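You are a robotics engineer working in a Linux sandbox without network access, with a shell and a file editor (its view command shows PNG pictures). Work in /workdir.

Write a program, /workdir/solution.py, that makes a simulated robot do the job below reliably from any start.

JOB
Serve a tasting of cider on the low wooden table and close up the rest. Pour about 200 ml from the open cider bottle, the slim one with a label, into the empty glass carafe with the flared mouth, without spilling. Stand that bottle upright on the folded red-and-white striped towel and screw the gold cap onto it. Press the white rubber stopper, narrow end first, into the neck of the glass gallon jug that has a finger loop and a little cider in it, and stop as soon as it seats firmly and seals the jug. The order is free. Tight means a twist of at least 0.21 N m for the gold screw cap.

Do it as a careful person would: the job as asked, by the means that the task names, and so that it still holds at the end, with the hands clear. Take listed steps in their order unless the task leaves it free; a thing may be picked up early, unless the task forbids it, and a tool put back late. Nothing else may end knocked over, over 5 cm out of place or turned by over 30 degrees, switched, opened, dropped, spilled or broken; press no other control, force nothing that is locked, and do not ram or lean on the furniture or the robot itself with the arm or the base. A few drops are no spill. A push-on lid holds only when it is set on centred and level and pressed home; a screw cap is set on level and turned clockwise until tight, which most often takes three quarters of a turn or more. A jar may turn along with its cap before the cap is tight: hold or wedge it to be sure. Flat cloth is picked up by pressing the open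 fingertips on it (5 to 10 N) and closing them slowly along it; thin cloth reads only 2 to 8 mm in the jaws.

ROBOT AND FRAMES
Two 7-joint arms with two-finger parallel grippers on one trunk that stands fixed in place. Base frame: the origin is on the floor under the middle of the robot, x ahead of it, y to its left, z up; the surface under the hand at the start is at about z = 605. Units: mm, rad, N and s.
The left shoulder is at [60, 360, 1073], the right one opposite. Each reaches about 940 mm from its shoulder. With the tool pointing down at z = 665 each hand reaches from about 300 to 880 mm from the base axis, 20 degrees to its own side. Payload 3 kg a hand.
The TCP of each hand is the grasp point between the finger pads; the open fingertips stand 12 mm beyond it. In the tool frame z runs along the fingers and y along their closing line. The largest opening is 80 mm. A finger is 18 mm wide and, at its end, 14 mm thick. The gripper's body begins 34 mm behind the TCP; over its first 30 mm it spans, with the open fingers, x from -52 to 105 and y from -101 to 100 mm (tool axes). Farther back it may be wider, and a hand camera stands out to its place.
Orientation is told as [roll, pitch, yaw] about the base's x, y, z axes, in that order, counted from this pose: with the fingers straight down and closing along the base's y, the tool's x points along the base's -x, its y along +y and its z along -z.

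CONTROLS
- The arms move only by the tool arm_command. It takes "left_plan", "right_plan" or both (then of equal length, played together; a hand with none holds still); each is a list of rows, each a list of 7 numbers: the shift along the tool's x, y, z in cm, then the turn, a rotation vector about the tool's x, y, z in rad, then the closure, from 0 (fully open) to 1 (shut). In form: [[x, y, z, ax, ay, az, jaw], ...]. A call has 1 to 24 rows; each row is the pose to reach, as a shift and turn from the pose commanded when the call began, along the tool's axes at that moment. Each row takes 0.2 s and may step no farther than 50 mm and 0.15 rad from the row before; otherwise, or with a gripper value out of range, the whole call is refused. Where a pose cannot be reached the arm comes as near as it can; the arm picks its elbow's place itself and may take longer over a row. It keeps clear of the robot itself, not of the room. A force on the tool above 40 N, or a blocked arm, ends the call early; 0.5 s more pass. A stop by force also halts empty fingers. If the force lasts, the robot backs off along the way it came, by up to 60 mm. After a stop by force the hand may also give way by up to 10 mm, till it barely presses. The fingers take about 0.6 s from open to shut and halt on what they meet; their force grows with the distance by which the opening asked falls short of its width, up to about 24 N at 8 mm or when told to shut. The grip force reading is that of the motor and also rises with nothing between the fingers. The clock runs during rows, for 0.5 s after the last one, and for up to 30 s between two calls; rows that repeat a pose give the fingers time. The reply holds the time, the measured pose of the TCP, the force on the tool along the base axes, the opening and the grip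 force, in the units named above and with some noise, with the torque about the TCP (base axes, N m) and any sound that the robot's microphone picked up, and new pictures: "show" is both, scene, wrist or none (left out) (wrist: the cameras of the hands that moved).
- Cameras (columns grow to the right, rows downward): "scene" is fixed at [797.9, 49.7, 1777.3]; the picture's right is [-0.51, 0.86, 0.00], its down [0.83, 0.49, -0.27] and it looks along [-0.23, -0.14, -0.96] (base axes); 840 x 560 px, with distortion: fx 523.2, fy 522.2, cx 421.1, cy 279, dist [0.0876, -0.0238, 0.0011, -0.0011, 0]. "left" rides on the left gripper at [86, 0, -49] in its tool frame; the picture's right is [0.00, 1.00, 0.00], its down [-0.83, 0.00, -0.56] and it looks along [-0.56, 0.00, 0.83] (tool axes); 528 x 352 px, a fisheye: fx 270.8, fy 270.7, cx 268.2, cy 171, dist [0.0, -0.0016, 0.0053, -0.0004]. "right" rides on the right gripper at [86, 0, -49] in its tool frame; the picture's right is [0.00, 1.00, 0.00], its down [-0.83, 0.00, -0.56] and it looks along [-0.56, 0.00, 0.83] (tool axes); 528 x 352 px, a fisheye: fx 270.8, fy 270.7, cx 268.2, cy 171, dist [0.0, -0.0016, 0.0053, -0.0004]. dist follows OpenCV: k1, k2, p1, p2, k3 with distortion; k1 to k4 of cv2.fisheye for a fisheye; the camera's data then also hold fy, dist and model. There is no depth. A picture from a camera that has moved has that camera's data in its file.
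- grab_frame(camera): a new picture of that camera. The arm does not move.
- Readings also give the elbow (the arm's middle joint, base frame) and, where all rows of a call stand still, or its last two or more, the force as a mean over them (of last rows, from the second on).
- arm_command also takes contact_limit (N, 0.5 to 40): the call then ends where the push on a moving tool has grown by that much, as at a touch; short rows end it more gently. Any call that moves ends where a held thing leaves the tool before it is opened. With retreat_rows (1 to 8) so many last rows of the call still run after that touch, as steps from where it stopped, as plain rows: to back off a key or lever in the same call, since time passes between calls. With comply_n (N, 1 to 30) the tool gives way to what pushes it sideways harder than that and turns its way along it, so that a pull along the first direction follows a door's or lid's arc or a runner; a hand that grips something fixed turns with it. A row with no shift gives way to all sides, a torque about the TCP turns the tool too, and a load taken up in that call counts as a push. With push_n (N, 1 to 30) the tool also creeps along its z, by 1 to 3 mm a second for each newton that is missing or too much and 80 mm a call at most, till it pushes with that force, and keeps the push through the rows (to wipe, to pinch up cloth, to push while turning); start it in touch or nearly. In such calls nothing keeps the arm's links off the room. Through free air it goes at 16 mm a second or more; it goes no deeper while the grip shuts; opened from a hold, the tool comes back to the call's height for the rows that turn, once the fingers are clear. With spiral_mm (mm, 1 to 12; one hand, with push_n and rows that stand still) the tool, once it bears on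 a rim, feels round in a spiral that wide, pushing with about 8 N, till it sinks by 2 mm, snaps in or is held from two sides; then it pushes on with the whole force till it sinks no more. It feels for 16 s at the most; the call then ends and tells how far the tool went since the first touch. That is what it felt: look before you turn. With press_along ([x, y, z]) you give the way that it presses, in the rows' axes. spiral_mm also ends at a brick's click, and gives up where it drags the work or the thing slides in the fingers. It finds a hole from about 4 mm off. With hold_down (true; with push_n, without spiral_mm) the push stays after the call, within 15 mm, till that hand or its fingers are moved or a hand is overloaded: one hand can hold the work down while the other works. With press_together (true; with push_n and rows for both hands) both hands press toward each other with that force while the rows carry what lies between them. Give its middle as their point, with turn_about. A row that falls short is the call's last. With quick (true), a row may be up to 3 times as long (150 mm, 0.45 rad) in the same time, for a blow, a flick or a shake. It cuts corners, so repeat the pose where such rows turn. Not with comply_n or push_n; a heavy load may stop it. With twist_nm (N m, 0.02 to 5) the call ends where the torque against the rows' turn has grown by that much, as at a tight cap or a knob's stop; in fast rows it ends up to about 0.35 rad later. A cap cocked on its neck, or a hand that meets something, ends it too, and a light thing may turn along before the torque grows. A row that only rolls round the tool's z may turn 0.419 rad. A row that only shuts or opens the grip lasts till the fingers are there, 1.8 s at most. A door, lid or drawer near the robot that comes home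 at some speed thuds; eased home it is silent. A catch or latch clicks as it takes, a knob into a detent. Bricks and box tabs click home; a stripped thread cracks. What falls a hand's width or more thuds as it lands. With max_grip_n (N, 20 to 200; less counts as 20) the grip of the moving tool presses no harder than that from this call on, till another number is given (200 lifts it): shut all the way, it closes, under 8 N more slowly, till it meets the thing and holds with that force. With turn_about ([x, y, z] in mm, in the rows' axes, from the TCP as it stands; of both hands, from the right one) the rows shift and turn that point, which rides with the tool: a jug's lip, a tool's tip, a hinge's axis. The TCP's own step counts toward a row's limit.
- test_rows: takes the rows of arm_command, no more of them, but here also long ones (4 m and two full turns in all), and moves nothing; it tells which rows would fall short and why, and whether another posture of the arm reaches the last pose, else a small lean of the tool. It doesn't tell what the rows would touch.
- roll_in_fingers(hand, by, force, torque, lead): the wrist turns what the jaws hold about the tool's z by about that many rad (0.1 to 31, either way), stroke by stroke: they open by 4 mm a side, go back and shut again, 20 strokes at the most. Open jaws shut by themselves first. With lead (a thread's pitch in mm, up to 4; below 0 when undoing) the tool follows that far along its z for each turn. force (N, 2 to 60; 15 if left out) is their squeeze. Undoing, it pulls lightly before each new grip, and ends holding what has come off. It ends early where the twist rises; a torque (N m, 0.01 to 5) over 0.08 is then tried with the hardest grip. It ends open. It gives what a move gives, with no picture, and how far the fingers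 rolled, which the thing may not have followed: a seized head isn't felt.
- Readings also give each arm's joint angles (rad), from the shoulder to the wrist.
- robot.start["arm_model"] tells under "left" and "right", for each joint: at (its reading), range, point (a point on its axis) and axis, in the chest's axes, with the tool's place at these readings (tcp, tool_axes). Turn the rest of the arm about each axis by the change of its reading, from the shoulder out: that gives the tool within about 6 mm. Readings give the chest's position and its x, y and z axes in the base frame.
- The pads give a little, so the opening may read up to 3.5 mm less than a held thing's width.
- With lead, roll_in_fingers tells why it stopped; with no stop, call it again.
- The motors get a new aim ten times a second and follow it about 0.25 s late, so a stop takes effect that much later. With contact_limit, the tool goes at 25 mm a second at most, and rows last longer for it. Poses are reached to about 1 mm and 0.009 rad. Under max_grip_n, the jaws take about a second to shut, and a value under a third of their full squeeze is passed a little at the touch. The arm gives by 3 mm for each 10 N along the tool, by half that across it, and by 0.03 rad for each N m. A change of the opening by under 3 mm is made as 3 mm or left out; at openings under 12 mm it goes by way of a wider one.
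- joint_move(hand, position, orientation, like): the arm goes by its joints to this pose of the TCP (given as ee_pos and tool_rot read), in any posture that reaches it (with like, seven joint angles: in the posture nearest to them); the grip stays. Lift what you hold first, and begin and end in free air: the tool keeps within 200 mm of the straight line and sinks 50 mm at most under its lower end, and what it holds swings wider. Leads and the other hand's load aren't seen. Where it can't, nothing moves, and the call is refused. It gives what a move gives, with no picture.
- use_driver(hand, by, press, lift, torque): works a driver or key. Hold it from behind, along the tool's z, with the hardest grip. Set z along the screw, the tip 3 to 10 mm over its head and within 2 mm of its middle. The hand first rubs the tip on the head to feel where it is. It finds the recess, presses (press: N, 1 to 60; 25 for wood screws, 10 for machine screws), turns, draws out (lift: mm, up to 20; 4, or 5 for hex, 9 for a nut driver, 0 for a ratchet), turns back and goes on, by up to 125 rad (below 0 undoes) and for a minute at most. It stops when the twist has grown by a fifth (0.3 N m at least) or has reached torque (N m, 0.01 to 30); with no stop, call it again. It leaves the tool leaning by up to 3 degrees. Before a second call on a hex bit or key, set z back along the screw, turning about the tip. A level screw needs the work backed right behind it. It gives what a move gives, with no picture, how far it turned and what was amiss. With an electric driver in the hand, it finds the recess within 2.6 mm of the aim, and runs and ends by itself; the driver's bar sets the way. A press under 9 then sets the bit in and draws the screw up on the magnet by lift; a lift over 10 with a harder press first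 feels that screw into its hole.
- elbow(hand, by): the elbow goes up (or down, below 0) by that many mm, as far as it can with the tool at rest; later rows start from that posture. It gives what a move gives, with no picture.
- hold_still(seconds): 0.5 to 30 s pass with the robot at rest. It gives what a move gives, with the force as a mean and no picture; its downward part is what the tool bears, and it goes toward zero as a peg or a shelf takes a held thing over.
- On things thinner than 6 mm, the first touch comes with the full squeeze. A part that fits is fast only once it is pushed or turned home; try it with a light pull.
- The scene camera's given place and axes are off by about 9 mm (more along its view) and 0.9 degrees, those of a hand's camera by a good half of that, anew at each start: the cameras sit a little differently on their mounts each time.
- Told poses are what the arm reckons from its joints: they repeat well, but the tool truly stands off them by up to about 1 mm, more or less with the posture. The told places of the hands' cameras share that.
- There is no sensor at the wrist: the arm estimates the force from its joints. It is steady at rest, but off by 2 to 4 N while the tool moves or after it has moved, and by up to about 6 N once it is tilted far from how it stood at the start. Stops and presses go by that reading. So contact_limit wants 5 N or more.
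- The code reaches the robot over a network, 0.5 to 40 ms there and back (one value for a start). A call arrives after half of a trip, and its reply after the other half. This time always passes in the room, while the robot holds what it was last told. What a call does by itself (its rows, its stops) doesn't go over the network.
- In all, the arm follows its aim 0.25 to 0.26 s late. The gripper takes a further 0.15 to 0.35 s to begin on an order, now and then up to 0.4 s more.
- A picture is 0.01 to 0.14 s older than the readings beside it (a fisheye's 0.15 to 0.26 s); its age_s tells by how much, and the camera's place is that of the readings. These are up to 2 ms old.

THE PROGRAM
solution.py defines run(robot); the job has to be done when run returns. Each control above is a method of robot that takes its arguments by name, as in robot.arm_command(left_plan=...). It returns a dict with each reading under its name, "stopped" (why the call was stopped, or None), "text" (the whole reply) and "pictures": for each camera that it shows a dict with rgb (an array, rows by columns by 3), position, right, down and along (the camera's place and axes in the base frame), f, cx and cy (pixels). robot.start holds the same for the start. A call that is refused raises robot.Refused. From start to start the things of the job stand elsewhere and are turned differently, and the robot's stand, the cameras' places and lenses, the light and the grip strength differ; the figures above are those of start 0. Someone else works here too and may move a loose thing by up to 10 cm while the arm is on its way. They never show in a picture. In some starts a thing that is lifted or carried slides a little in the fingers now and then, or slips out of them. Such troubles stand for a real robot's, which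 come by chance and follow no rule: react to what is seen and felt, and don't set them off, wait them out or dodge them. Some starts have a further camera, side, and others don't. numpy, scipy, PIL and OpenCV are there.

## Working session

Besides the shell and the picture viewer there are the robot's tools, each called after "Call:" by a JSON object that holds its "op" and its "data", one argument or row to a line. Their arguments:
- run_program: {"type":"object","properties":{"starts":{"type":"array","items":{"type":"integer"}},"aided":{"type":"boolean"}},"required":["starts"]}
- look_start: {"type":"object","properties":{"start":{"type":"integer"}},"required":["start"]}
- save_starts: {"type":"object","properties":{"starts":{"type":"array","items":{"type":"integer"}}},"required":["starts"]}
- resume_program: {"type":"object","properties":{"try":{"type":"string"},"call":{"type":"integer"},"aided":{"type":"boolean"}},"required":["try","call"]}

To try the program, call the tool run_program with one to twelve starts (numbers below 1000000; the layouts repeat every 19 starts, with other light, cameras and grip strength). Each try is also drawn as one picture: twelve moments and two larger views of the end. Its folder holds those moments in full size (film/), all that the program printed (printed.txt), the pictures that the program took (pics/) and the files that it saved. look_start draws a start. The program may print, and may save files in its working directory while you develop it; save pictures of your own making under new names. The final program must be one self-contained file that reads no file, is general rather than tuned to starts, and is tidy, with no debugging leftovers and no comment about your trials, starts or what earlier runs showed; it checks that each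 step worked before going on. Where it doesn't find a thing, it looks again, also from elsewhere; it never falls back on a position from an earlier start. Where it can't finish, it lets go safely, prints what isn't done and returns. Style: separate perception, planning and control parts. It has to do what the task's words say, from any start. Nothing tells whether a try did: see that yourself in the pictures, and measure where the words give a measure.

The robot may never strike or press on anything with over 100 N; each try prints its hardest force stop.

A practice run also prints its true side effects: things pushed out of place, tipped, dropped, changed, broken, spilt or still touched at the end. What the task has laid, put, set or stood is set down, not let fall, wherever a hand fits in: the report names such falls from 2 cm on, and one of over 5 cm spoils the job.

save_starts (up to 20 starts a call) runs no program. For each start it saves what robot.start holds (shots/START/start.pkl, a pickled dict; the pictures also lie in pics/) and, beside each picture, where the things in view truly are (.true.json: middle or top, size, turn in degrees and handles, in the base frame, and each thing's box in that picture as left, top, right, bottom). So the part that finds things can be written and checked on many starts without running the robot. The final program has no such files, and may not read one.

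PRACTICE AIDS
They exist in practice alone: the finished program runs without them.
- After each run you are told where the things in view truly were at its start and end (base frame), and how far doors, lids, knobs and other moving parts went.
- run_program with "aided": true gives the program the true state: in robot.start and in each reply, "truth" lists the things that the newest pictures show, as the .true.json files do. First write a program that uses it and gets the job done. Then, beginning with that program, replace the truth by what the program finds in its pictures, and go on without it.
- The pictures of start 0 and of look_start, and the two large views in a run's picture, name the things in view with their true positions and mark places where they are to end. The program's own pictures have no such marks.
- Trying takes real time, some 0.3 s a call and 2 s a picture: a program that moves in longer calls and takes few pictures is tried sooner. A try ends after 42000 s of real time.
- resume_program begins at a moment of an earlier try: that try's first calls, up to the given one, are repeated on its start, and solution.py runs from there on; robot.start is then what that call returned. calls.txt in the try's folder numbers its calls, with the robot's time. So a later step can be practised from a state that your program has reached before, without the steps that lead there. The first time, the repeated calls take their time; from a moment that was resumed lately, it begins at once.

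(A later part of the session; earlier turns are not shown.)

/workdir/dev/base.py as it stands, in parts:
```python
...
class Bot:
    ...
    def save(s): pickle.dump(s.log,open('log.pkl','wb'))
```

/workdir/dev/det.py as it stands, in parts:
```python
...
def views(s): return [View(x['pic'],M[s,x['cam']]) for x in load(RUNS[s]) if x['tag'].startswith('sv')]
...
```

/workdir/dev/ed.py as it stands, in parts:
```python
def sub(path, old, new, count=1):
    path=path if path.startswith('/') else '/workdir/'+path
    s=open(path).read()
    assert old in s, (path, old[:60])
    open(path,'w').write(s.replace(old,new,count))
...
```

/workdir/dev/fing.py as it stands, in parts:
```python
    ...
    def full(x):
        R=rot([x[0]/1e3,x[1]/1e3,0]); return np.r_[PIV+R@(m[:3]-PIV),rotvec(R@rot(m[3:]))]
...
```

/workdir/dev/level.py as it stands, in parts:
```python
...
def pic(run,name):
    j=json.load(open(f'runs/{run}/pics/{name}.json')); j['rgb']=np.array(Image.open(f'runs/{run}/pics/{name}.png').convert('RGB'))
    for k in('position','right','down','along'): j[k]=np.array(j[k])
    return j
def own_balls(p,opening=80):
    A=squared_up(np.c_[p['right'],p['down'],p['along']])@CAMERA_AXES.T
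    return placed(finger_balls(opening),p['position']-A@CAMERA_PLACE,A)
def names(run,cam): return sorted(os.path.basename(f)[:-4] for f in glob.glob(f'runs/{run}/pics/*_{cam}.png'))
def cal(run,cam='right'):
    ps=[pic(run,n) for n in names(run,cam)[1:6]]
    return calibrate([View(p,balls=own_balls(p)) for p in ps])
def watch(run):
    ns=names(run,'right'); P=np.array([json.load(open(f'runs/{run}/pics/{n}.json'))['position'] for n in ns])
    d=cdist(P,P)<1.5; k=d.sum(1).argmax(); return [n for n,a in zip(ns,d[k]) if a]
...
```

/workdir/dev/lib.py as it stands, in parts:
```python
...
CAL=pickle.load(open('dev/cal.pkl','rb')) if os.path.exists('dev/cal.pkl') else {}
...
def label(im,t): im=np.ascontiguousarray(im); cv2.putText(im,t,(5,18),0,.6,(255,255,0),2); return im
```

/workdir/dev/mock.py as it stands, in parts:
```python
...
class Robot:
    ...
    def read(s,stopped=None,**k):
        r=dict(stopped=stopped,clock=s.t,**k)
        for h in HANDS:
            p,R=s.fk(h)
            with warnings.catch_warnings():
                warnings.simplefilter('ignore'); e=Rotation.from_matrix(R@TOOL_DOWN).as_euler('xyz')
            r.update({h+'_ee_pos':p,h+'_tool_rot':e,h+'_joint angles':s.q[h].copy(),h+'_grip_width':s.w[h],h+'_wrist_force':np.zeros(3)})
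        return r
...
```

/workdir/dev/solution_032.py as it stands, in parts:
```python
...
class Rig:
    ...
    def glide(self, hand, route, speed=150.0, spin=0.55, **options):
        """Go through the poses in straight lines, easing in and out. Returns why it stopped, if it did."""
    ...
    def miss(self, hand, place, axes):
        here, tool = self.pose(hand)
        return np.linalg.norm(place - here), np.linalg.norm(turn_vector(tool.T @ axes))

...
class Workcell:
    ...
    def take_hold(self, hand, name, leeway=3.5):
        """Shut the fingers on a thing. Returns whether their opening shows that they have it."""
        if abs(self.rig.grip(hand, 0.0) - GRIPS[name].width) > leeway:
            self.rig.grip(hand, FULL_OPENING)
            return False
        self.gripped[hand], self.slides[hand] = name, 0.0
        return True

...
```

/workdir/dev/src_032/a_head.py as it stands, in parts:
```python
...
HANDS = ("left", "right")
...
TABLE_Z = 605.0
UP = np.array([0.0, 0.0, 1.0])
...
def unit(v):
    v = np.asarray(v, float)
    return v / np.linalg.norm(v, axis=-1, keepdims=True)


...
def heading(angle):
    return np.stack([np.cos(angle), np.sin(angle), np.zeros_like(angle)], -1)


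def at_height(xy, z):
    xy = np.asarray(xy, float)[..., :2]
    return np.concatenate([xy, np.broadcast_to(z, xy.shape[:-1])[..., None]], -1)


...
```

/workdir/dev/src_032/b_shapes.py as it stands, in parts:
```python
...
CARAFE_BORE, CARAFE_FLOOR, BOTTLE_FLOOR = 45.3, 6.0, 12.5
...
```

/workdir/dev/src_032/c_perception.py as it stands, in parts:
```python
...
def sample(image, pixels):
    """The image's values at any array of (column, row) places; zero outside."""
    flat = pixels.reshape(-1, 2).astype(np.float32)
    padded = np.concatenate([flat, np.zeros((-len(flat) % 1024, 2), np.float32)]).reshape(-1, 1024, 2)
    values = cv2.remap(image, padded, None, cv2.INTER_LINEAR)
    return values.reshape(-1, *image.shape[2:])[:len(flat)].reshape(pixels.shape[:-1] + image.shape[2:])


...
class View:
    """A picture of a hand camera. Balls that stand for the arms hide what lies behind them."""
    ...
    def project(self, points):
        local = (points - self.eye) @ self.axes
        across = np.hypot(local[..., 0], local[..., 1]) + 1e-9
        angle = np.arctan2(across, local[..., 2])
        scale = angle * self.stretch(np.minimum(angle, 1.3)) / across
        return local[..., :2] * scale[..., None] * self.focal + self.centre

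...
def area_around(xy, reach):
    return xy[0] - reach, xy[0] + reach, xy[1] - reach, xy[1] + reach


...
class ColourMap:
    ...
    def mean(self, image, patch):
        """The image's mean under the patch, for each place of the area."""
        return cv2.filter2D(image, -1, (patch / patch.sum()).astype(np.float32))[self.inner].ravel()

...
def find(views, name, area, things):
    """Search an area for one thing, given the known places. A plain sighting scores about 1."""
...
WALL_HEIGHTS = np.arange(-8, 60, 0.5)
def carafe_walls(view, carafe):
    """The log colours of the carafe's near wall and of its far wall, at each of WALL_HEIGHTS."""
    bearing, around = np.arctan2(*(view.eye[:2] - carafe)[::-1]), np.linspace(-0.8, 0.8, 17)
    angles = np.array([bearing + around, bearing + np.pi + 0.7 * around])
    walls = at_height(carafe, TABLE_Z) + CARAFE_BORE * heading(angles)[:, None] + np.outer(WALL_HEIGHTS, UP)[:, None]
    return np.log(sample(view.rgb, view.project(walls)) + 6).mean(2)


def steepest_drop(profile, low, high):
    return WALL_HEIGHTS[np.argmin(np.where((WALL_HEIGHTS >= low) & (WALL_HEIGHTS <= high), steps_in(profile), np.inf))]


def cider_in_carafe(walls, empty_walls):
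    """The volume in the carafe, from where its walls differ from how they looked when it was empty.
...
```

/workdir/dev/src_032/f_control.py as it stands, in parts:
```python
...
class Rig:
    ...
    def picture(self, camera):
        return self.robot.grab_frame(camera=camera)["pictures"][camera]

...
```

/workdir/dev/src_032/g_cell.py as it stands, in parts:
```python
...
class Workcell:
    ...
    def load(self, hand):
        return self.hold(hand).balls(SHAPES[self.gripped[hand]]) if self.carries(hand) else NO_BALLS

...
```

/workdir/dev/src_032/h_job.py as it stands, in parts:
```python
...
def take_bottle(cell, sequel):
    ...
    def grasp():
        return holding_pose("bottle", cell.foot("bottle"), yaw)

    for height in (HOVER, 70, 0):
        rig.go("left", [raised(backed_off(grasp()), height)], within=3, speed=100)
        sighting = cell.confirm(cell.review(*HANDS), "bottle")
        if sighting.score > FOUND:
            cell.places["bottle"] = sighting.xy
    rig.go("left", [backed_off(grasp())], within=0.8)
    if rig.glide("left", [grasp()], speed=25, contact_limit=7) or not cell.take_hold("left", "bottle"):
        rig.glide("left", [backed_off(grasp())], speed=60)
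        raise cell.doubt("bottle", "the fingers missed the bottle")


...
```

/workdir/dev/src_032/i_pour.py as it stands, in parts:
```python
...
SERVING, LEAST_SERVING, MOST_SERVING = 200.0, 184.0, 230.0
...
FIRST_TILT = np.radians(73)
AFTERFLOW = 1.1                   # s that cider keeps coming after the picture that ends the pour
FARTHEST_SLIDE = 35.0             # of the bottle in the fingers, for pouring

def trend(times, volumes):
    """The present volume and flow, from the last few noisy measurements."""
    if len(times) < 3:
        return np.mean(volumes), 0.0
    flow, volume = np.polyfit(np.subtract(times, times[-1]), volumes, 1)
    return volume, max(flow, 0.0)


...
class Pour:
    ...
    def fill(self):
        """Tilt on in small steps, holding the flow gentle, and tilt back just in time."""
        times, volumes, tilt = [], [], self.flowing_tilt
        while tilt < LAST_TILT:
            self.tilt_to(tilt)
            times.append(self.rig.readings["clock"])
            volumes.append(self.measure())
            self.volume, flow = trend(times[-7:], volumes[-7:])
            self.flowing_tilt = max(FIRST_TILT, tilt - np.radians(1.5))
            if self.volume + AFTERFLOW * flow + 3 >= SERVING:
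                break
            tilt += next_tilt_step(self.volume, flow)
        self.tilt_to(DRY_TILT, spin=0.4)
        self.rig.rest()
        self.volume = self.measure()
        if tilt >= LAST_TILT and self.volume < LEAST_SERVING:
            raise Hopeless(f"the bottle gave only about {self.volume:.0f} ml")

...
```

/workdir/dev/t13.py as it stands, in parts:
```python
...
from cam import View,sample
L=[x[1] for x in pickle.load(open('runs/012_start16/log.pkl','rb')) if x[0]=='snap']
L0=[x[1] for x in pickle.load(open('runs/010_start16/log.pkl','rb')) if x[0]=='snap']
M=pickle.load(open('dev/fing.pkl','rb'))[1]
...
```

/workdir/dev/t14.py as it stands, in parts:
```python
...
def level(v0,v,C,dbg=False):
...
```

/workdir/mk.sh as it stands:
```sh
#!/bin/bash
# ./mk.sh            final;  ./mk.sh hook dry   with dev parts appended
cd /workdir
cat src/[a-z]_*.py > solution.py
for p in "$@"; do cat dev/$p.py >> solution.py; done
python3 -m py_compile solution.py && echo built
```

View /tmp/m.png

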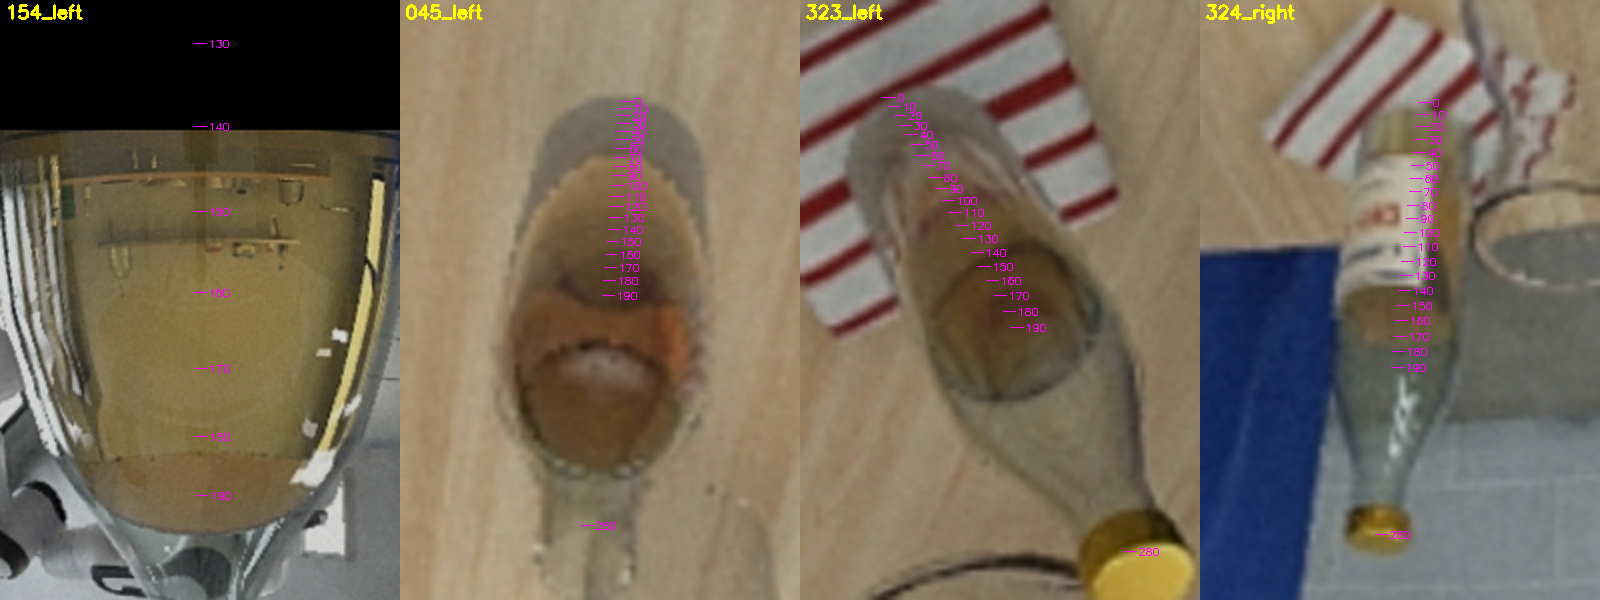

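```bash
cd /workdir; for d in runs/*; do n=$(ls $d/pics 2>/dev/null | wc -l); if grep -q -i "carafe holds\|ml" $d/printed.txt 2>/dev/null; then echo $d $n $(grep -i -m1 " ml" $d/printed.txt| cut -c1-60) $(ls $d | tr '\n' ' '); fi; done | grep -v "about 200 ml" | head -40; ls runs/029*; cat dev/t14.py | head -50; cat dev/dry.py
```

```text
runs/028_start300 0 The carafe holds about 191 ml. calls.txt film.png printed.txt solution.py
runs/028_start301 0 The carafe holds about 196 ml. calls.txt film.png printed.txt solution.py
runs/032_start302 160 The carafe holds about 188 ml. calls.txt film film.png pics printed.txt solution.py
runs/032_start303 178 The carafe holds about 193 ml. calls.txt film film.png pics printed.txt solution.py
calls.txt
diag.pkl
film
film.png
pics
printed.txt
solution.py
from t13 import *
import re
np.set_printoptions(precision=2,suppress=True,linewidth=200)
C=np.array([566,-33.]); m=M[16,'right']
def level(v0,v,C,dbg=False):
    az=np.arctan2(*(v.p[:2]-C)[::-1]); a=np.linspace(-.8,.8,17); z=np.arange(-6,66,.5)
    def wall(a): return np.stack(np.broadcast_arrays(C[0]+45.5*np.cos(a),C[1]+45.5*np.sin(a),605+z[:,None]),-1)
    lg=lambda w,X: np.log(sample(w.rgb.astype(np.float32),w.project(X))+6)
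    near,far=[(lg(v,X)-lg(v0,X)) for X in(wall(az+a),wall(az+np.pi+a*.7))]
    base=np.median(near[:6],(0,1)); near-=base; far-=base
    y=(near[...,0]-near[...,2]).mean(1); d=-far.mean((1,2))
    k=np.r_[np.ones(6),0,-np.ones(6)]/6
    e1=np.correlate(y,k,'same'); e2=np.correlate(d,k,'same'); e1[:16]=e1[-7:]=e2[:16]=e2[-7:]=0
    if dbg: return y,d
    return z[e1.argmax()],e1.max(),z[e2.argmax()],e2.max(),z[(e1+e2).argmax()],y.max()
if __name__=='__main__':
    v0=View(L0[12]['pic'],m); out=[]
    for x in L0[26:30]+L:
        s=x['state']; from scipy.spatial.transform import Rotation as Ro
        R=Ro.from_euler('xyz',s['left_tool_rot']).as_matrix()@np.diag([-1,1,-1]); th=np.degrees(np.arccos(-R[2,0]))
        r=level(v0,View(x['pic'],m),C); print(x['tag'],s['clock'],round(th,1),np.array(r)); out.append((s['clock'],th,*r))
    np.save('dev/flow.npy',out)
DRY_TILT=np.radians(64)
def fill(self):
    for a in (62,64,62,64):
        self.rig.rest(3); self.tilt_to(np.radians(a))
    self.measure(); self.cell.view('left'); self.volume=200.
Pour.fill=fill
_ch=Workcell.check_hold
def check_hold(self,hand,*a):
    if hand=='left': self.view('left')
    return _ch(self,hand,*a)
Workcell.check_hold=check_hold
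_th=Workcell.take_hold
def take_hold(self,hand,name,*a):
    r=_th(self,hand,name,*a)
    if hand=='left': self.view('left')
    return r
Workcell.take_hold=take_hold
```

```bash
cd /workdir && ls runs/01[0-6]_start16 && cat > dev/wet.py <<'EOF'
src=open('/workdir/dev/level.py').read().split("if __name__")[0]; exec(src)
WET={'032_start302':(512,45),'032_start303':(627,10)}
if os.path.exists('dev/wet.json'): WET=json.load(open('dev/wet.json'))
def dataset(run):
    f=f'dev/wet_{run}.pkl'
    if not os.path.exists(f):
        if run=='16':
            L0,L=load('010_start16'),load('012_start16')
            d=dict(cal=CAL[16,'right'],true=np.array([566,-33.]),empty=L0[12]['pic'],pics=[x['pic'] for x in L0[26:30]+L if x['cam']=='right'],t=[x['state']['clock'] for x in L0[26:30]+L if x['cam']=='right'])
            d['found']=find(views(16),'carafe',area_around(d['true'],20),{}).xy
        else:
            C={c:cal(run,c) for c in HANDS}; ws=watch(run); true=np.array(WET[run],float)
            vs=[View(p,*C[c],own_balls(p)) for c in HANDS for p in [pic(run,n) for n in names(run,c)[1:6]]]
            alln=sorted(names(run,'left')[1:]+names(run,'right')[1:]); ts=[float(l.split()[1]) for l in open(f'runs/{run}/calls.txt') if 'grab_frame' in l]
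            d=dict(cal=C['right'],true=true,empty=pic(run,ws[3]),pics=[pic(run,n) for n in ws[4:]],t=[ts[alln.index(n)] for n in ws[4:]])
            s=find(vs,'carafe',area_around(true,20),{}); d['found']=s.xy if s.score>.6 else true
        pickle.dump(d,open(f,'wb'))
    return pickle.load(open(f,'rb'))
def plot(curves,x,ylim,w=600,h=400,title=''):
    im=np.full((h,w,3),255,np.uint8); X=lambda v:((np.asarray(v)-x[0])/(x[-1]-x[0])*(w-1)); Y=lambda v:(ylim[1]-np.asarray(v))/(ylim[1]-ylim[0])*(h-1)
    for t in np.arange(np.ceil(x[0]/5)*5,x[-1],5): cv2.line(im,(int(X(t)),0),(int(X(t)),h),(220,220,220)); cv2.putText(im,str(int(t)),(int(X(t)),h-4),0,.4,(0,0,0))
    cv2.line(im,(0,int(Y(0))),(w,int(Y(0))),(150,150,150))
    for c,col in zip(curves,[(230,120,0),(0,0,200),(0,150,0),(200,0,200),(0,0,0),(0,180,180)]): cv2.polylines(im,[np.c_[X(x),Y(c)].astype(np.int32)],False,col,1,cv2.LINE_AA)
    cv2.putText(im,title,(5,15),0,.5,(0,0,0)); return im
EOF
cat > /tmp/m.py <<'EOF'
exec(open('/workdir/dev/wet.py').read())
out=[]
for run in ['16',*WET]:
    d=dataset(run); c=d['found']; v0,v=View(d['empty'],*d['cal']),View(d['pics'][-1],*d['cal'])
    e,w=carafe_walls(v0,c),carafe_walls(v,c); near,far=w-e; ex=np.median(near[:10],0)
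    print(run,d['found']-d['true'],'along',(d['found']-d['true'])@unit(c-v.eye[:2]),v.eye,v0.eye,cider_in_carafe(w,e))
    b=np.arctan2(*(v.eye[:2]-c)[::-1]); P=at_height(c,TABLE_Z)+46.4*heading(b+np.linspace(-1.2,1.2,150))[:,None]+np.outer(np.linspace(-8,59.5,600),UP)[None]
    out.append(np.vstack([plot([(near-ex)@[1,0,-1],-(far-ex).mean(1),-(near-ex)[:,0],3*(e[0].mean(1)-e[0,:10].mean()),3*(e[1].mean(1)-e[1,:10].mean())],WALL_HEIGHTS,(-.6,1.6),title=run)]+[sample(u.picture['rgb'],u.project(P)) for u in (v0,v)]))
Image.fromarray(np.hstack(out)).save('/tmp/m.png')
EOF
python3 /tmp/m.py
```

```text
runs/010_start16:
calls.txt
film.png
log.pkl
printed.txt
solution.py

runs/011_start16:
calls.txt
film.png
printed.txt
solution.py

runs/012_start16:
calls.txt
film.png
log.pkl
printed.txt
solution.py

runs/013_start16:
calls.txt
film.png
log.pkl
printed.txt
solution.py

runs/014_start16:
calls.txt
film.png
log.pkl
printed.txt
solution.py

runs/015_start16:
calls.txt
film.png
log.pkl
printed.txt
solution.py

runs/016_start16:
calls.txt
film.png
log.pkl
printed.txt
solution.py
16 [-0.25 -0.5 ] along -0.5580730235684477 [ 405.08 -312.96  765.87] [ 405.08 -313.26  766.17] 170.02559915237924
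032_start302 [ 0.   -0.75] along -0.653698114642681 [ 381.6  -187.59  767.67] [ 381.7  -187.59  767.67] 188.21803683525326
032_start303 [ 0.25 -0.25] along -0.030238966988306526 [ 376.9  -287.61  774.06] [ 377.   -287.61  774.06] 193.05850991521385
```

View /tmp/m.png

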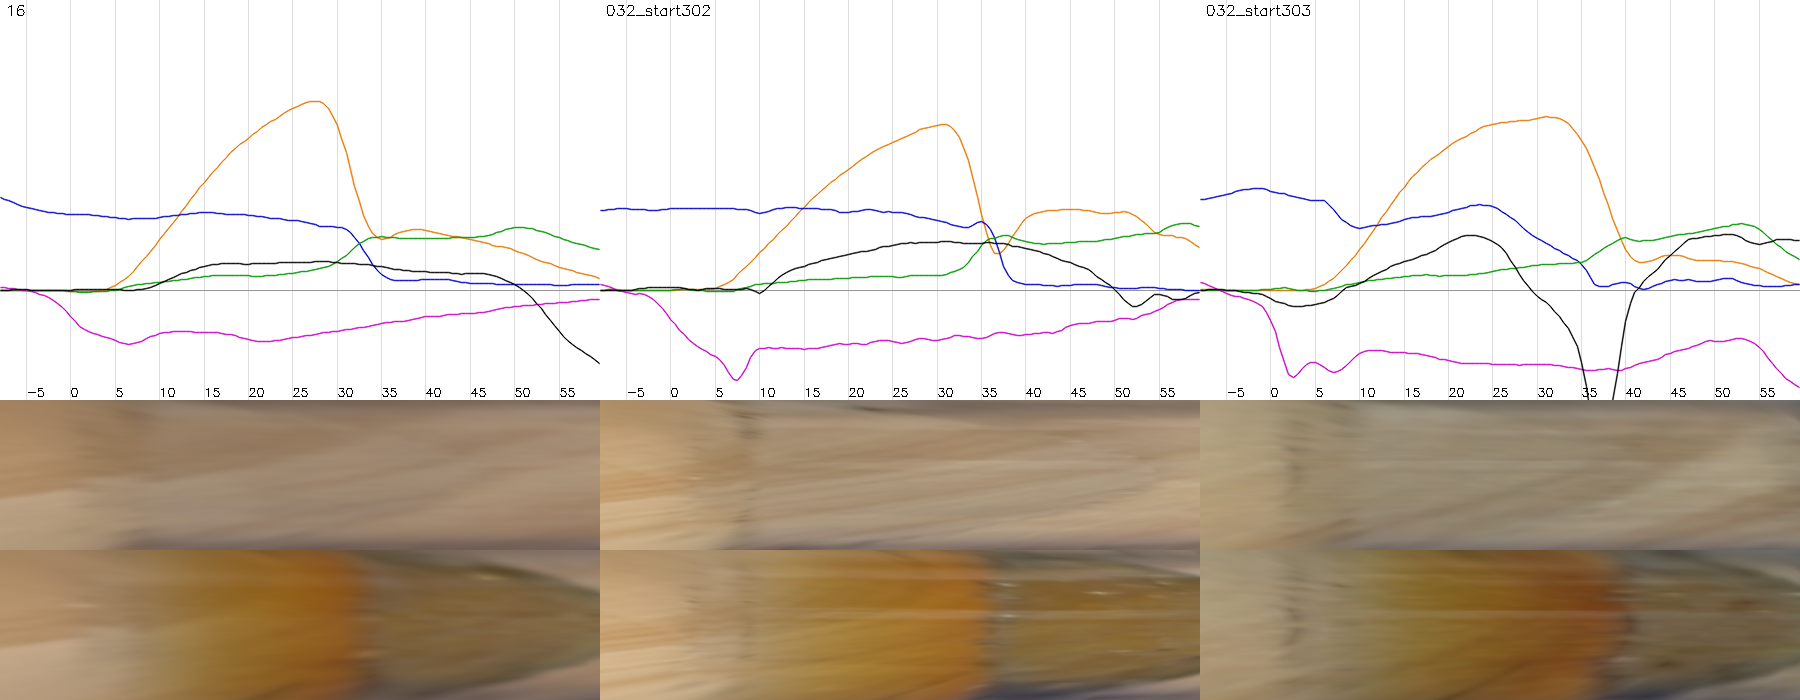

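```bash
cd /workdir && cat > /tmp/m.py <<'EOF'
exec(open('/workdir/dev/wet.py').read())
def parts(walls, empty_walls):
    heights, (near, far) = WALL_HEIGHTS, walls - empty_walls
    exposure = np.median(near[:10], 0)
    amber, shade = (near - exposure) @ [1, 0, -1], -(far - exposure).mean(1)
    peak = np.argmax(amber - 0.008 * np.maximum(heights - CARAFE_FLOOR, 0))
    rising = (heights < heights[peak]) & (amber > 0.06) & (amber < 0.3)
    if amber[peak] < 0.3 or rising.sum() < 3: return None
    floor = np.polyfit(amber[rising], heights[rising], 1)[1]
    level = steepest_drop(amber, heights[peak], heights[peak] + 14)
    return np.array([floor,heights[peak],level,steepest_drop(shade, level - 6, level + 6),amber[peak]])
rows=[]
for run in ['16',*WET]:
    d=dataset(run); c=d['found']; v0=View(d['empty'],*d['cal']); e=carafe_walls(v0,c); print(run); T=[];V=[]; ims=[]
    for p,t in zip(d['pics'],d['t']):
        v=View(p,*d['cal']); w=carafe_walls(v,c); T.append(t); V.append(cider_in_carafe(w,e))
        if V[-1]>1:
            print(round(t,1),round(V[-1]),parts(w,e),np.round(trend(T[-7:],V[-7:]),1))
            m=v.project(at_height(c,TABLE_Z+25)); h=int(17000/np.linalg.norm(v.eye-at_height(c,630))); x0,y0=int(m[0]-h),int(m[1]-h)
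            ims.append(label(cv2.resize(np.pad(p['rgb'],((100,100),(100,100),(0,0)))[y0+100:y0+100+2*h,x0+100:x0+100+2*h],(200,200),interpolation=cv2.INTER_CUBIC)[::-1,::-1],str(round(V[-1]))))
    ims=ims[:7]+ims[-2:]; rows.append(np.hstack(ims))
Image.fromarray(np.vstack(rows)).save('/tmp/m.png')
EOF
python3 /tmp/m.py
```

```text
16
65.6 5 None [2.3 0.7]
67.0 20 None [10.7  3.3]
67.7 11 None [12.8  3.6]
68.5 26 None [21.3  5.6]
69.2 38 None [32.3  8.2]
69.9 35 None [37.8  8.6]
70.6 63 [ 4.86 12.   15.5  14.5   0.31] [53.6 12.1]
71.3 48 None [55.1  9.7]
72.1 64 [ 4.86 12.5  15.5  15.    0.33] [65.5 11.3]
72.8 83 [ 5.08 15.   18.5  18.5   0.5 ] [76.5 11.8]
73.5 77 [ 5.19 15.5  19.   15.5   0.53] [81.1 10.6]
74.2 79 [ 5.28 14.   17.5  19.    0.47] [85.1  9.8]
74.9 102 [ 5.22 17.5  21.5  21.5   0.69] [94.2  9.6]
75.7 83 [ 5.27 14.5  18.   19.5   0.47] [95.7  8.7]
76.4 94 [ 5.26 17.5  21.   19.5   0.69] [95.4  5.6]
77.1 104 [ 5.24 16.5  20.   24.5   0.63] [99.3  4.9]
77.8 99 [ 5.17 17.   21.   21.    0.68] [102.3   5.2]
78.5 104 [ 5.11 17.   20.5  23.5   0.67] [104.1   4.3]
79.2 113 [ 5.05 19.   23.   23.    0.77] [107.8   3.9]
80.0 120 [ 5.04 18.   22.   27.5   0.71] [118.7   7.5]
80.7 113 [ 5.23 19.   22.5  24.5   0.76] [117.9   5.2]
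81.4 118 [ 5.16 20.5  24.5  23.    0.84] [119.3   4.4]
82.2 131 [ 5.26 21.   25.5  27.    0.87] [127.6   6.1]
82.9 142 [ 5.21 22.   27.   29.    0.89] [136.3   7.3]
83.7 137 [ 5.21 22.   27.   27.    0.91] [139.7   6.6]
84.4 148 [ 5.29 24.5  28.5  29.    0.97] [146.6   7.5]
85.1 153 [ 5.19 24.5  29.   30.    1.  ] [154.1   8.9]
85.8 147 [ 5.34 23.   27.5  30.5   0.95] [154.1   6.8]
86.5 156 [ 5.25 24.5  29.   31.5   0.99] [155.7   5. ]
87.3 165 [ 5.06 26.5  31.   31.5   1.04] [161.5   5.3]
88.0 152 [ 5.17 25.5  29.5  29.    0.95] [160.4   4.2]
97.4 170 [ 5.23 27.   31.5  33.    1.04] [171.    1.6]
032_start302
203.9 2 None [1.  0.3]
204.6 30 None [14.1  4. ]
205.4 91 [ 5.77 15.   21.   19.5   0.39] [52.2 14.7]
206.2 74 [ 5.86 14.5  17.   19.    0.33] [73.8 19.4]
206.9 132 [ 5.8 18.  26.  28.   0.5] [113.5  29.3]
207.7 106 [ 5.71 19.   23.   22.    0.59] [128.6  28.9]
208.4 99 [ 5.97 16.5  20.   24.5   0.47] [127.3  22.8]
209.2 111 [ 5.91 20.   23.5  24.    0.64] [123.3  13.8]
210.0 135 [ 5.88 24.   29.   25.    0.79] [125.9   8.2]
210.7 155 [ 5.7  24.   29.   32.    0.78] [143.1  12. ]
211.5 171 [ 5.89 24.5  33.5  32.    0.8 ] [156.9  11.7]
212.3 168 [ 5.8  28.   34.   30.    0.85] [175.7  17.5]
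213.0 182 [ 5.81 30.   34.5  34.5   0.9 ] [187.9  18.5]
216.0 188 [ 5.8  30.5  34.5  37.    0.91] [202.7  10.5]
032_start303
231.8 5 None [2.2 0.7]
232.6 41 None [20.8  6.3]
233.3 61 [ 5.66 13.   16.   15.    0.31] [43.5 12.6]
234.1 70 [ 5.76 13.   16.5  18.    0.35] [64.9 17.4]
234.8 79 [ 5.93 16.   20.5  16.    0.55] [82.4 20.6]
235.6 87 [ 5.84 15.   18.5  22.    0.49] [96.6 21. ]
236.3 88 [ 6.03 17.   21.   19.    0.58] [100.   17.3]
237.1 91 [ 5.92 16.   19.5  22.    0.56] [97.9 10.6]
237.8 104 [ 5.9  18.5  23.   22.    0.66] [102.2   8.6]
238.6 107 [ 6.04 17.5  21.   26.5   0.65] [107.6   7.9]
239.3 116 [ 5.96 19.5  24.   25.    0.72] [113.7   7.9]
240.2 120 [ 5.98 21.   25.5  24.5   0.8 ] [120.7   7.9]
241.0 139 [ 5.89 20.5  26.   31.    0.77] [133.8  10.2]
241.8 136 [ 6.   21.   27.   28.5   0.79] [139.9   9.8]
242.6 148 [ 5.9  21.5  27.5  32.    0.81] [146.9   9.4]
243.3 160 [ 5.92 23.5  29.5  34.    0.85] [157.2  10.7]
244.1 161 [ 6.   23.   29.   35.    0.86] [163.5  10.1]
244.8 172 [ 6.06 23.5  32.5  34.5   0.87] [171.5  10.4]
245.6 176 [ 6.   26.   34.   33.5   0.91] [177.    9.2]
246.3 185 [ 5.89 27.   34.5  36.    0.92] [185.5  10.3]
247.1 188 [ 5.93 26.   36.   35.    0.91] [190.1   8.8]
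249.9 193 [ 6.05 25.   37.5  35.    0.92] [198.7   5.5]
```

View /tmp/m.png

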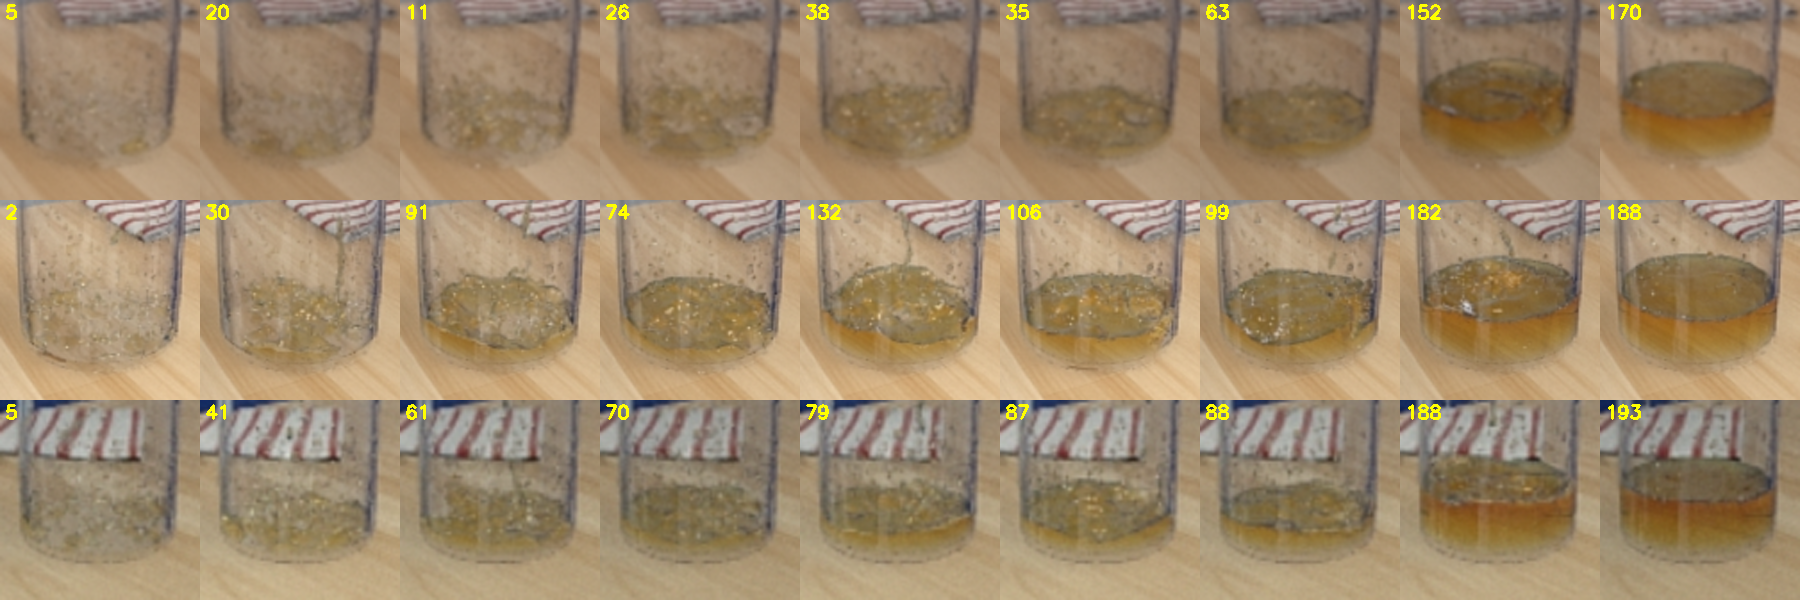

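```bash
cd /workdir && cat > solution.py <<'EOF'
def run(robot):
    print(robot.start["stopped"])
    print(robot.start["text"][:1500])
    print([t for t in robot.grab_frame(camera="scene").get("truth") or [] if "bottle" in t["name"]])
EOF
```

```text
(no output)
```

Call:
{"op": "resume_program", "data": {
  "try": "032_start303",
  "call": 106,
  "aided": true
}}

```text
start 303: the program ran to its end; ended at 157 s after 1 calls; force stops 0; side effects: cider is still touched; picture: runs/033_start303/film.png
truly, at the start (base frame, mm): dry cider bottle middle [560.0, 209.0, 745.0], turned -3.0 degrees; carafe middle [627.0, 10.0, 730.0], turned 13.0 degrees; folded tea towel middle [762.0, 210.0, 613.0], turned 133.0 degrees; gallon jug with bung middle [626.0, -306.0, 757.0], turned 130.0 degrees
truly, at the end (base frame, mm): dry cider bottle middle [560.0, 209.0, 745.0], turned -3.0 degrees; carafe middle [627.0, 10.0, 730.0], turned 13.0 degrees; folded tea towel middle [762.0, 210.0, 613.0], turned 133.0 degrees; gallon jug with bung middle [626.0, -306.0, 757.0], turned 130.0 degrees; rubber bung middle [626.0, -306.0, 914.0], turned 51.0 degrees; gold screw cap middle [400.0, 30.0, 613.0], turned -90.0 degrees
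stopped in row 15 (left hand): the force on the tool changed by as much as was asked; the commanded pose now lies on the row's line, as far along as the tool got
clock: 156.6
left_ee_pos: [561.8, 211.5, 735.3]
left_tool_rot: [-0.288, -1.571, -1.459]
left_wrist_force: [2.4, 0.3, -0.9]
left_ft_torque: [-0.05, -0.25, -0.07]
left_grip_width: 80.0
left_grip_force: 0.1
left_joint angles: [-0.232, 1.059, 0.124, 1.772, 1.206, 1.58, -2.808]
left_elbow: [369.0, 423.0, 1155.9]
right_ee_pos: [557.2, -345.1, 1123.7]
right_tool_rot: [-0.005, -0.017, 1.377]
right_wrist_force: [1.4, 0.3, -2.1]
right_ft_torque: [0.03, 0.15, -0.2]
right_grip_width: 80.0
right_grip_force: 0.1
right_joint angles: [0.086, -0.192, -0.058, 2.15, 0.005, 1.173, -1.349]
right_elbow: [81.0, -363.1, 1399.1]
left joints allow a turn about the tool's z of: [0.873, -4.887]
chest position: [0.0, 0.1, 1073.0]
chest axes: [[1.0, 0.0, 0.0], [0.0, 1.0, -0.0001], [0.0, 0.0001, 1.0]]
stopped in row 15 (left hand): the force on the tool changed by as much as was asked; the commanded pose now lies on the row's line, as far along as the tool got
[{'name': 'dry cider bottle', 'centre': [560.0, 209.0, 745.0], 'size': [74.0, 74.0, 280.0], 'yaw': -3.0, 'tilt': 0, 'foot_top_z': [605.0, 885.0]}]
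```

```bash
cd /workdir && cat > /tmp/e.py <<'EOF'
exec(open('/workdir/dev/ed.py').read())
sub('src/h_job.py','''    if rig.glide("left", [grasp()], speed=25, contact_limit=7) or not cell.take_hold("left", "bottle"):
''','''    rig.glide("left", [grasp()], speed=25, contact_limit=7)
    if rig.miss("left", *grasp())[0] > 6 or not cell.take_hold("left", "bottle"):
''')
sub('src/i_pour.py','''AFTERFLOW = 1.1                   # s that cider keeps coming after the picture that ends the pour
''','''AFTERFLOW = 5.0                   # ml that come on top of the measurement that ends the pour
LOOK_INTERVAL = 0.8               # s from one measurement to the next
''')
sub('src/i_pour.py','self.volume + AFTERFLOW * flow + 3 >= SERVING','self.volume + flow * LOOK_INTERVAL / 2 + AFTERFLOW >= SERVING')
EOF
python3 /tmp/e.py && ./mk.sh && diff solution.py dev/solution_032.py; python3 - <<'EOF'
import ast,re,collections
s=open('/workdir/solution.py').read(); t=ast.parse(s)
names=set()
for n in ast.walk(t):
    if isinstance(n,(ast.FunctionDef,ast.ClassDef)): names.add(n.name)
    if isinstance(n,ast.Name) and isinstance(n.ctx,ast.Store): names.add(n.id)
    if isinstance(n,ast.alias): names.add(n.asname or n.name)
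    if isinstance(n,ast.arg): names.add(n.arg)
c=collections.Counter(re.findall(r'\w+',s)); print([n for n in names if c[n]<2])
EOF
cp solution.py dev/solution_v4.py; df -h /workdir | tail -1
```

```text
built
1636,1637c1636
<     rig.glide("left", [grasp()], speed=25, contact_limit=7)
<     if rig.miss("left", *grasp())[0] > 6 or not cell.take_hold("left", "bottle"):
---
>     if rig.glide("left", [grasp()], speed=25, contact_limit=7) or not cell.take_hold("left", "bottle"):
1744,1745c1743
< AFTERFLOW = 5.0                   # ml that come on top of the measurement that ends the pour
< LOOK_INTERVAL = 0.8               # s from one measurement to the next
---
> AFTERFLOW = 1.1                   # s that cider keeps coming after the picture that ends the pour
1833c1831
<             if self.volume + flow * LOOK_INTERVAL / 2 + AFTERFLOW >= SERVING:
---
>             if self.volume + AFTERFLOW * flow + 3 >= SERVING:
['__len__', 'run']
/dev/vda        252G  4.3G   77G   6% /
```

Call:
{"op": "run_program", "data": {
  "starts": [304,305,306,307]
}}

```text
start 304: the program ran to its end; ended at 368 s after 257 calls; force stops 0; side effects: none; picture: runs/034_start304/film.png
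truly, at the start (base frame, mm): dry cider bottle middle [743.0, 27.0, 745.0], turned 164.0 degrees; carafe middle [627.0, -2.0, 730.0], turned 90.0 degrees; folded tea towel middle [810.0, 210.0, 613.0], turned -137.0 degrees; gallon jug with bung middle [466.0, -342.0, 757.0], turned 36.0 degrees
truly, at the end (base frame, mm): dry cider bottle middle [805.0, 211.0, 758.0], turned -166.0 degrees; carafe middle [627.0, -2.0, 730.0], turned 90.0 degrees; folded tea towel middle [810.0, 210.0, 612.0], turned -138.0 degrees; gallon jug with bung middle [466.0, -342.0, 757.0], turned 36.0 degrees; rubber bung middle [466.0, -342.0, 914.0], turned 60.0 degrees; gold screw cap middle [805.0, 211.0, 893.0], turned 115.0 degrees
The carafe holds about 208 ml.

start 305: the program ran to its end; ended at 459 s after 308 calls; force stops 0; side effects: none; picture: runs/034_start305/film.png
truly, at the start (base frame, mm): dry cider bottle middle [569.0, -49.0, 745.0], turned -141.0 degrees; carafe middle [734.0, -54.0, 730.0], turned -167.0 degrees; folded tea towel middle [737.0, 258.0, 613.0], turned 96.0 degrees; gallon jug with bung middle [441.0, -334.0, 757.0], turned 56.0 degrees
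truly, at the end (base frame, mm): dry cider bottle middle [738.0, 257.0, 759.0], turned -122.0 degrees; carafe middle [734.0, -54.0, 730.0], turned -167.0 degrees; folded tea towel middle [737.0, 258.0, 612.0], turned 96.0 degrees; gallon jug with bung middle [441.0, -335.0, 757.0], turned 55.0 degrees; rubber bung middle [441.0, -335.0, 914.0], turned 96.0 degrees; gold screw cap middle [738.0, 257.0, 894.0], turned 112.0 degrees
Starting afresh: the stopper did not find the mouth of the jug.
The carafe holds about 202 ml.

start 306: the program ran to its end; ended at 368 s after 264 calls; force stops 0; side effects: none; picture: runs/034_start306/film.png
truly, at the start (base frame, mm): dry cider bottle middle [483.0, 158.0, 745.0], turned -74.0 degrees; carafe middle [718.0, 41.0, 730.0], turned 93.0 degrees; folded tea towel middle [802.0, 236.0, 613.0], turned 172.0 degrees; gallon jug with bung middle [683.0, -247.0, 757.0], turned 39.0 degrees
truly, at the end (base frame, mm): dry cider bottle middle [796.0, 237.0, 758.0], turned -15.0 degrees; carafe middle [718.0, 41.0, 730.0], turned 93.0 degrees; folded tea towel middle [802.0, 236.0, 611.0], turned 172.0 degrees; gallon jug with bung middle [683.0, -247.0, 757.0], turned 39.0 degrees; rubber bung middle [683.0, -247.0, 914.0], turned 62.0 degrees; gold screw cap middle [796.0, 237.0, 893.0], turned -155.0 degrees
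The carafe holds about 219 ml.

start 307: the program ran to its end; ended at 370 s after 251 calls; force stops 0; side effects: none; picture: runs/034_start307/film.png
truly, at the start (base frame, mm): dry cider bottle middle [610.0, 247.0, 745.0], turned -122.0 degrees; carafe middle [637.0, -90.0, 730.0], turned 177.0 degrees; folded tea towel middle [836.0, 193.0, 613.0], turned 57.0 degrees; gallon jug with bung middle [648.0, -347.0, 757.0], turned 166.0 degrees
truly, at the end (base frame, mm): dry cider bottle middle [832.0, 193.0, 758.0], turned -82.0 degrees; carafe middle [637.0, -90.0, 730.0], turned 177.0 degrees; folded tea towel middle [836.0, 193.0, 612.0], turned 57.0 degrees; gallon jug with bung middle [648.0, -347.0, 757.0], turned 166.0 degrees; rubber bung middle [648.0, -347.0, 914.0], turned 51.0 degrees; gold screw cap middle [832.0, 193.0, 893.0], turned 100.0 degrees
The carafe holds about 200 ml.
```

```bash
cd /workdir && cat > dev/wet.json <<'EOF'
{"032_start302":[512,45],"032_start303":[627,10],"034_start304":[627,-2],"034_start305":[734,-54],"034_start306":[718,41],"034_start307":[637,-90]}
EOF
cat > dev/measure.py <<'EOF'
exec(open('/workdir/dev/wet.py').read())
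def parts(walls, empty_walls):
    heights, (near, far) = WALL_HEIGHTS, walls - empty_walls
    exposure = np.median(near[:10], 0)
    amber, shade = (near - exposure) @ [1, 0, -1], -(far - exposure).mean(1)
    peak = np.argmax(amber - 0.008 * np.maximum(heights - CARAFE_FLOOR, 0))
    rising = (heights < heights[peak]) & (amber > 0.06) & (amber < 0.3)
    if amber[peak] < 0.3 or rising.sum() < 3: return None
    floor = np.polyfit(amber[rising], heights[rising], 1)[1]
    level = steepest_drop(amber, heights[peak], heights[peak] + 14)
    return np.array([floor,heights[peak],level,steepest_drop(shade, level - 6, level + 6),amber[peak]])
out=[]
for run in sys.argv[1:]:
    d=dataset(run); c=d['found']; v0=View(d['empty'],*d['cal']); e=carafe_walls(v0,c); print(run,c-d['true'],np.linalg.norm(v0.eye[:2]-c)); T=[];V=[]
    for i,(p,t) in enumerate(zip(d['pics'],d['t'])):
        v=View(p,*d['cal']); w=carafe_walls(v,c); T.append(t); V.append(cider_in_carafe(w,e))
        if i>len(d['t'])-6: print(round(t,1),round(V[-1]),parts(w,e),np.round(trend(T[-7:],V[-7:]),1))
    print([round(x) for x in V if x>1])
    c=d['true']; m=v.project(at_height(c,TABLE_Z+22)); h=int(16500/np.linalg.norm(v.eye-at_height(c,630))); x0,y0=int(m[0]-h),int(m[1]-h); K=640/(2*h)
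    im=cv2.resize(np.pad(v.picture['rgb'],((100,100),(100,100),(0,0)))[y0+100:y0+100+2*h,x0+100:x0+100+2*h],(640,640),interpolation=cv2.INTER_CUBIC)
    flip=v.axes[2,1]>0
    if flip: im=np.ascontiguousarray(im[::-1,::-1])
    b=np.arctan2(*(v.eye[:2]-c)[::-1])
    for a,hs,col in((0,(0,8,30,35,40,45),(255,0,255)),(np.pi+.5,(30,35,40,45),(0,90,255))):
        for hh in hs:
            p=(v.project(at_height(c,TABLE_Z+hh)+46.4*heading(np.array(b+a)))-[x0,y0]+.5)*K
            if flip: p=640-p
            cv2.line(im,(int(p[0]-8),int(p[1])),(int(p[0]+8),int(p[1])),col,1); cv2.putText(im,str(hh),(int(p[0]+10),int(p[1]+4)),0,.45,col,1)
    out.append(label(im,run))
while len(out)%2: out.append(out[0]*0)
Image.fromarray(np.vstack([np.hstack(out[i:i+2]) for i in range(0,len(out),2)])).save('/tmp/m.png')
EOF
python3 dev/measure.py 034_start30{4,5,6,7}
```

```text
034_start304 [-1.   -0.75] 276.414236760838
224.5 184 [ 6.03 30.5  35.   35.    1.03] [182.3  10.4]
225.3 178 [ 6.   30.5  34.5  33.5   1.03] [185.    8.9]
226.1 188 [ 6.11 29.5  33.5  39.    1.01] [188.   7.]
226.9 207 [ 6.17 30.   38.   40.    1.01] [201.    9.5]
229.9 208 [ 6.09 33.5  37.5  41.    1.08] [213.3   6.3]
[40, 68, 82, 96, 116, 109, 132, 135, 157, 151, 167, 173, 184, 178, 188, 207, 208]
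034_start305 [0.25 0.5 ] 270.16525049017
309.5 172 [ 5.63 28.   33.   32.5   0.98] [174.5  12.7]
310.4 182 [ 5.6  29.5  34.5  34.    1.01] [179.6   9.5]
311.1 190 [ 5.66 29.5  34.5  37.5   1.  ] [186.5   9. ]
312.0 198 [ 5.65 30.5  36.   38.    1.01] [195.8   9.3]
315.0 202 [ 5.77 32.5  37.   38.5   1.04] [210.6   7.2]
[35, 51, 69, 88, 99, 127, 142, 157, 162, 149, 172, 182, 190, 198, 202]
034_start306 [-1.75  0.25] 381.35565477594463
223.0 179 [ 5.88 28.5  36.5  30.5   1.04] [174.5   4.2]
223.8 176 [ 5.79 29.   36.   30.    1.04] [177.6   4.4]
224.6 188 [ 5.91 28.5  38.   32.    1.04] [184.3   5.3]
225.3 216 [ 5.84 29.   41.   38.    1.05] [202.4  10.3]
228.3 219 [ 5.95 29.   40.   41.    1.05] [224.6   8.8]
[4, 46, 52, 49, 86, 81, 86, 94, 107, 127, 131, 145, 157, 156, 166, 160, 162, 172, 179, 176, 188, 216, 219]
034_start307 [ 0.25 -0.25] 272.9576859459426
219.9 179 [ 6.5  27.   33.   37.5   0.92] [176.1  12.3]
220.6 187 [ 6.45 29.   36.   36.    1.01] [187.7  13.8]
221.4 178 [ 6.51 30.   34.   35.5   1.02] [188.9  10.9]
222.2 218 [ 6.46 31.   39.5  42.5   1.04] [206.9  13.6]
225.0 200 [ 6.52 31.   37.   39.5   1.04] [213.2   7.4]
[5, 33, 69, 62, 87, 98, 99, 126, 124, 139, 144, 151, 170, 179, 187, 178, 218, 200]
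```

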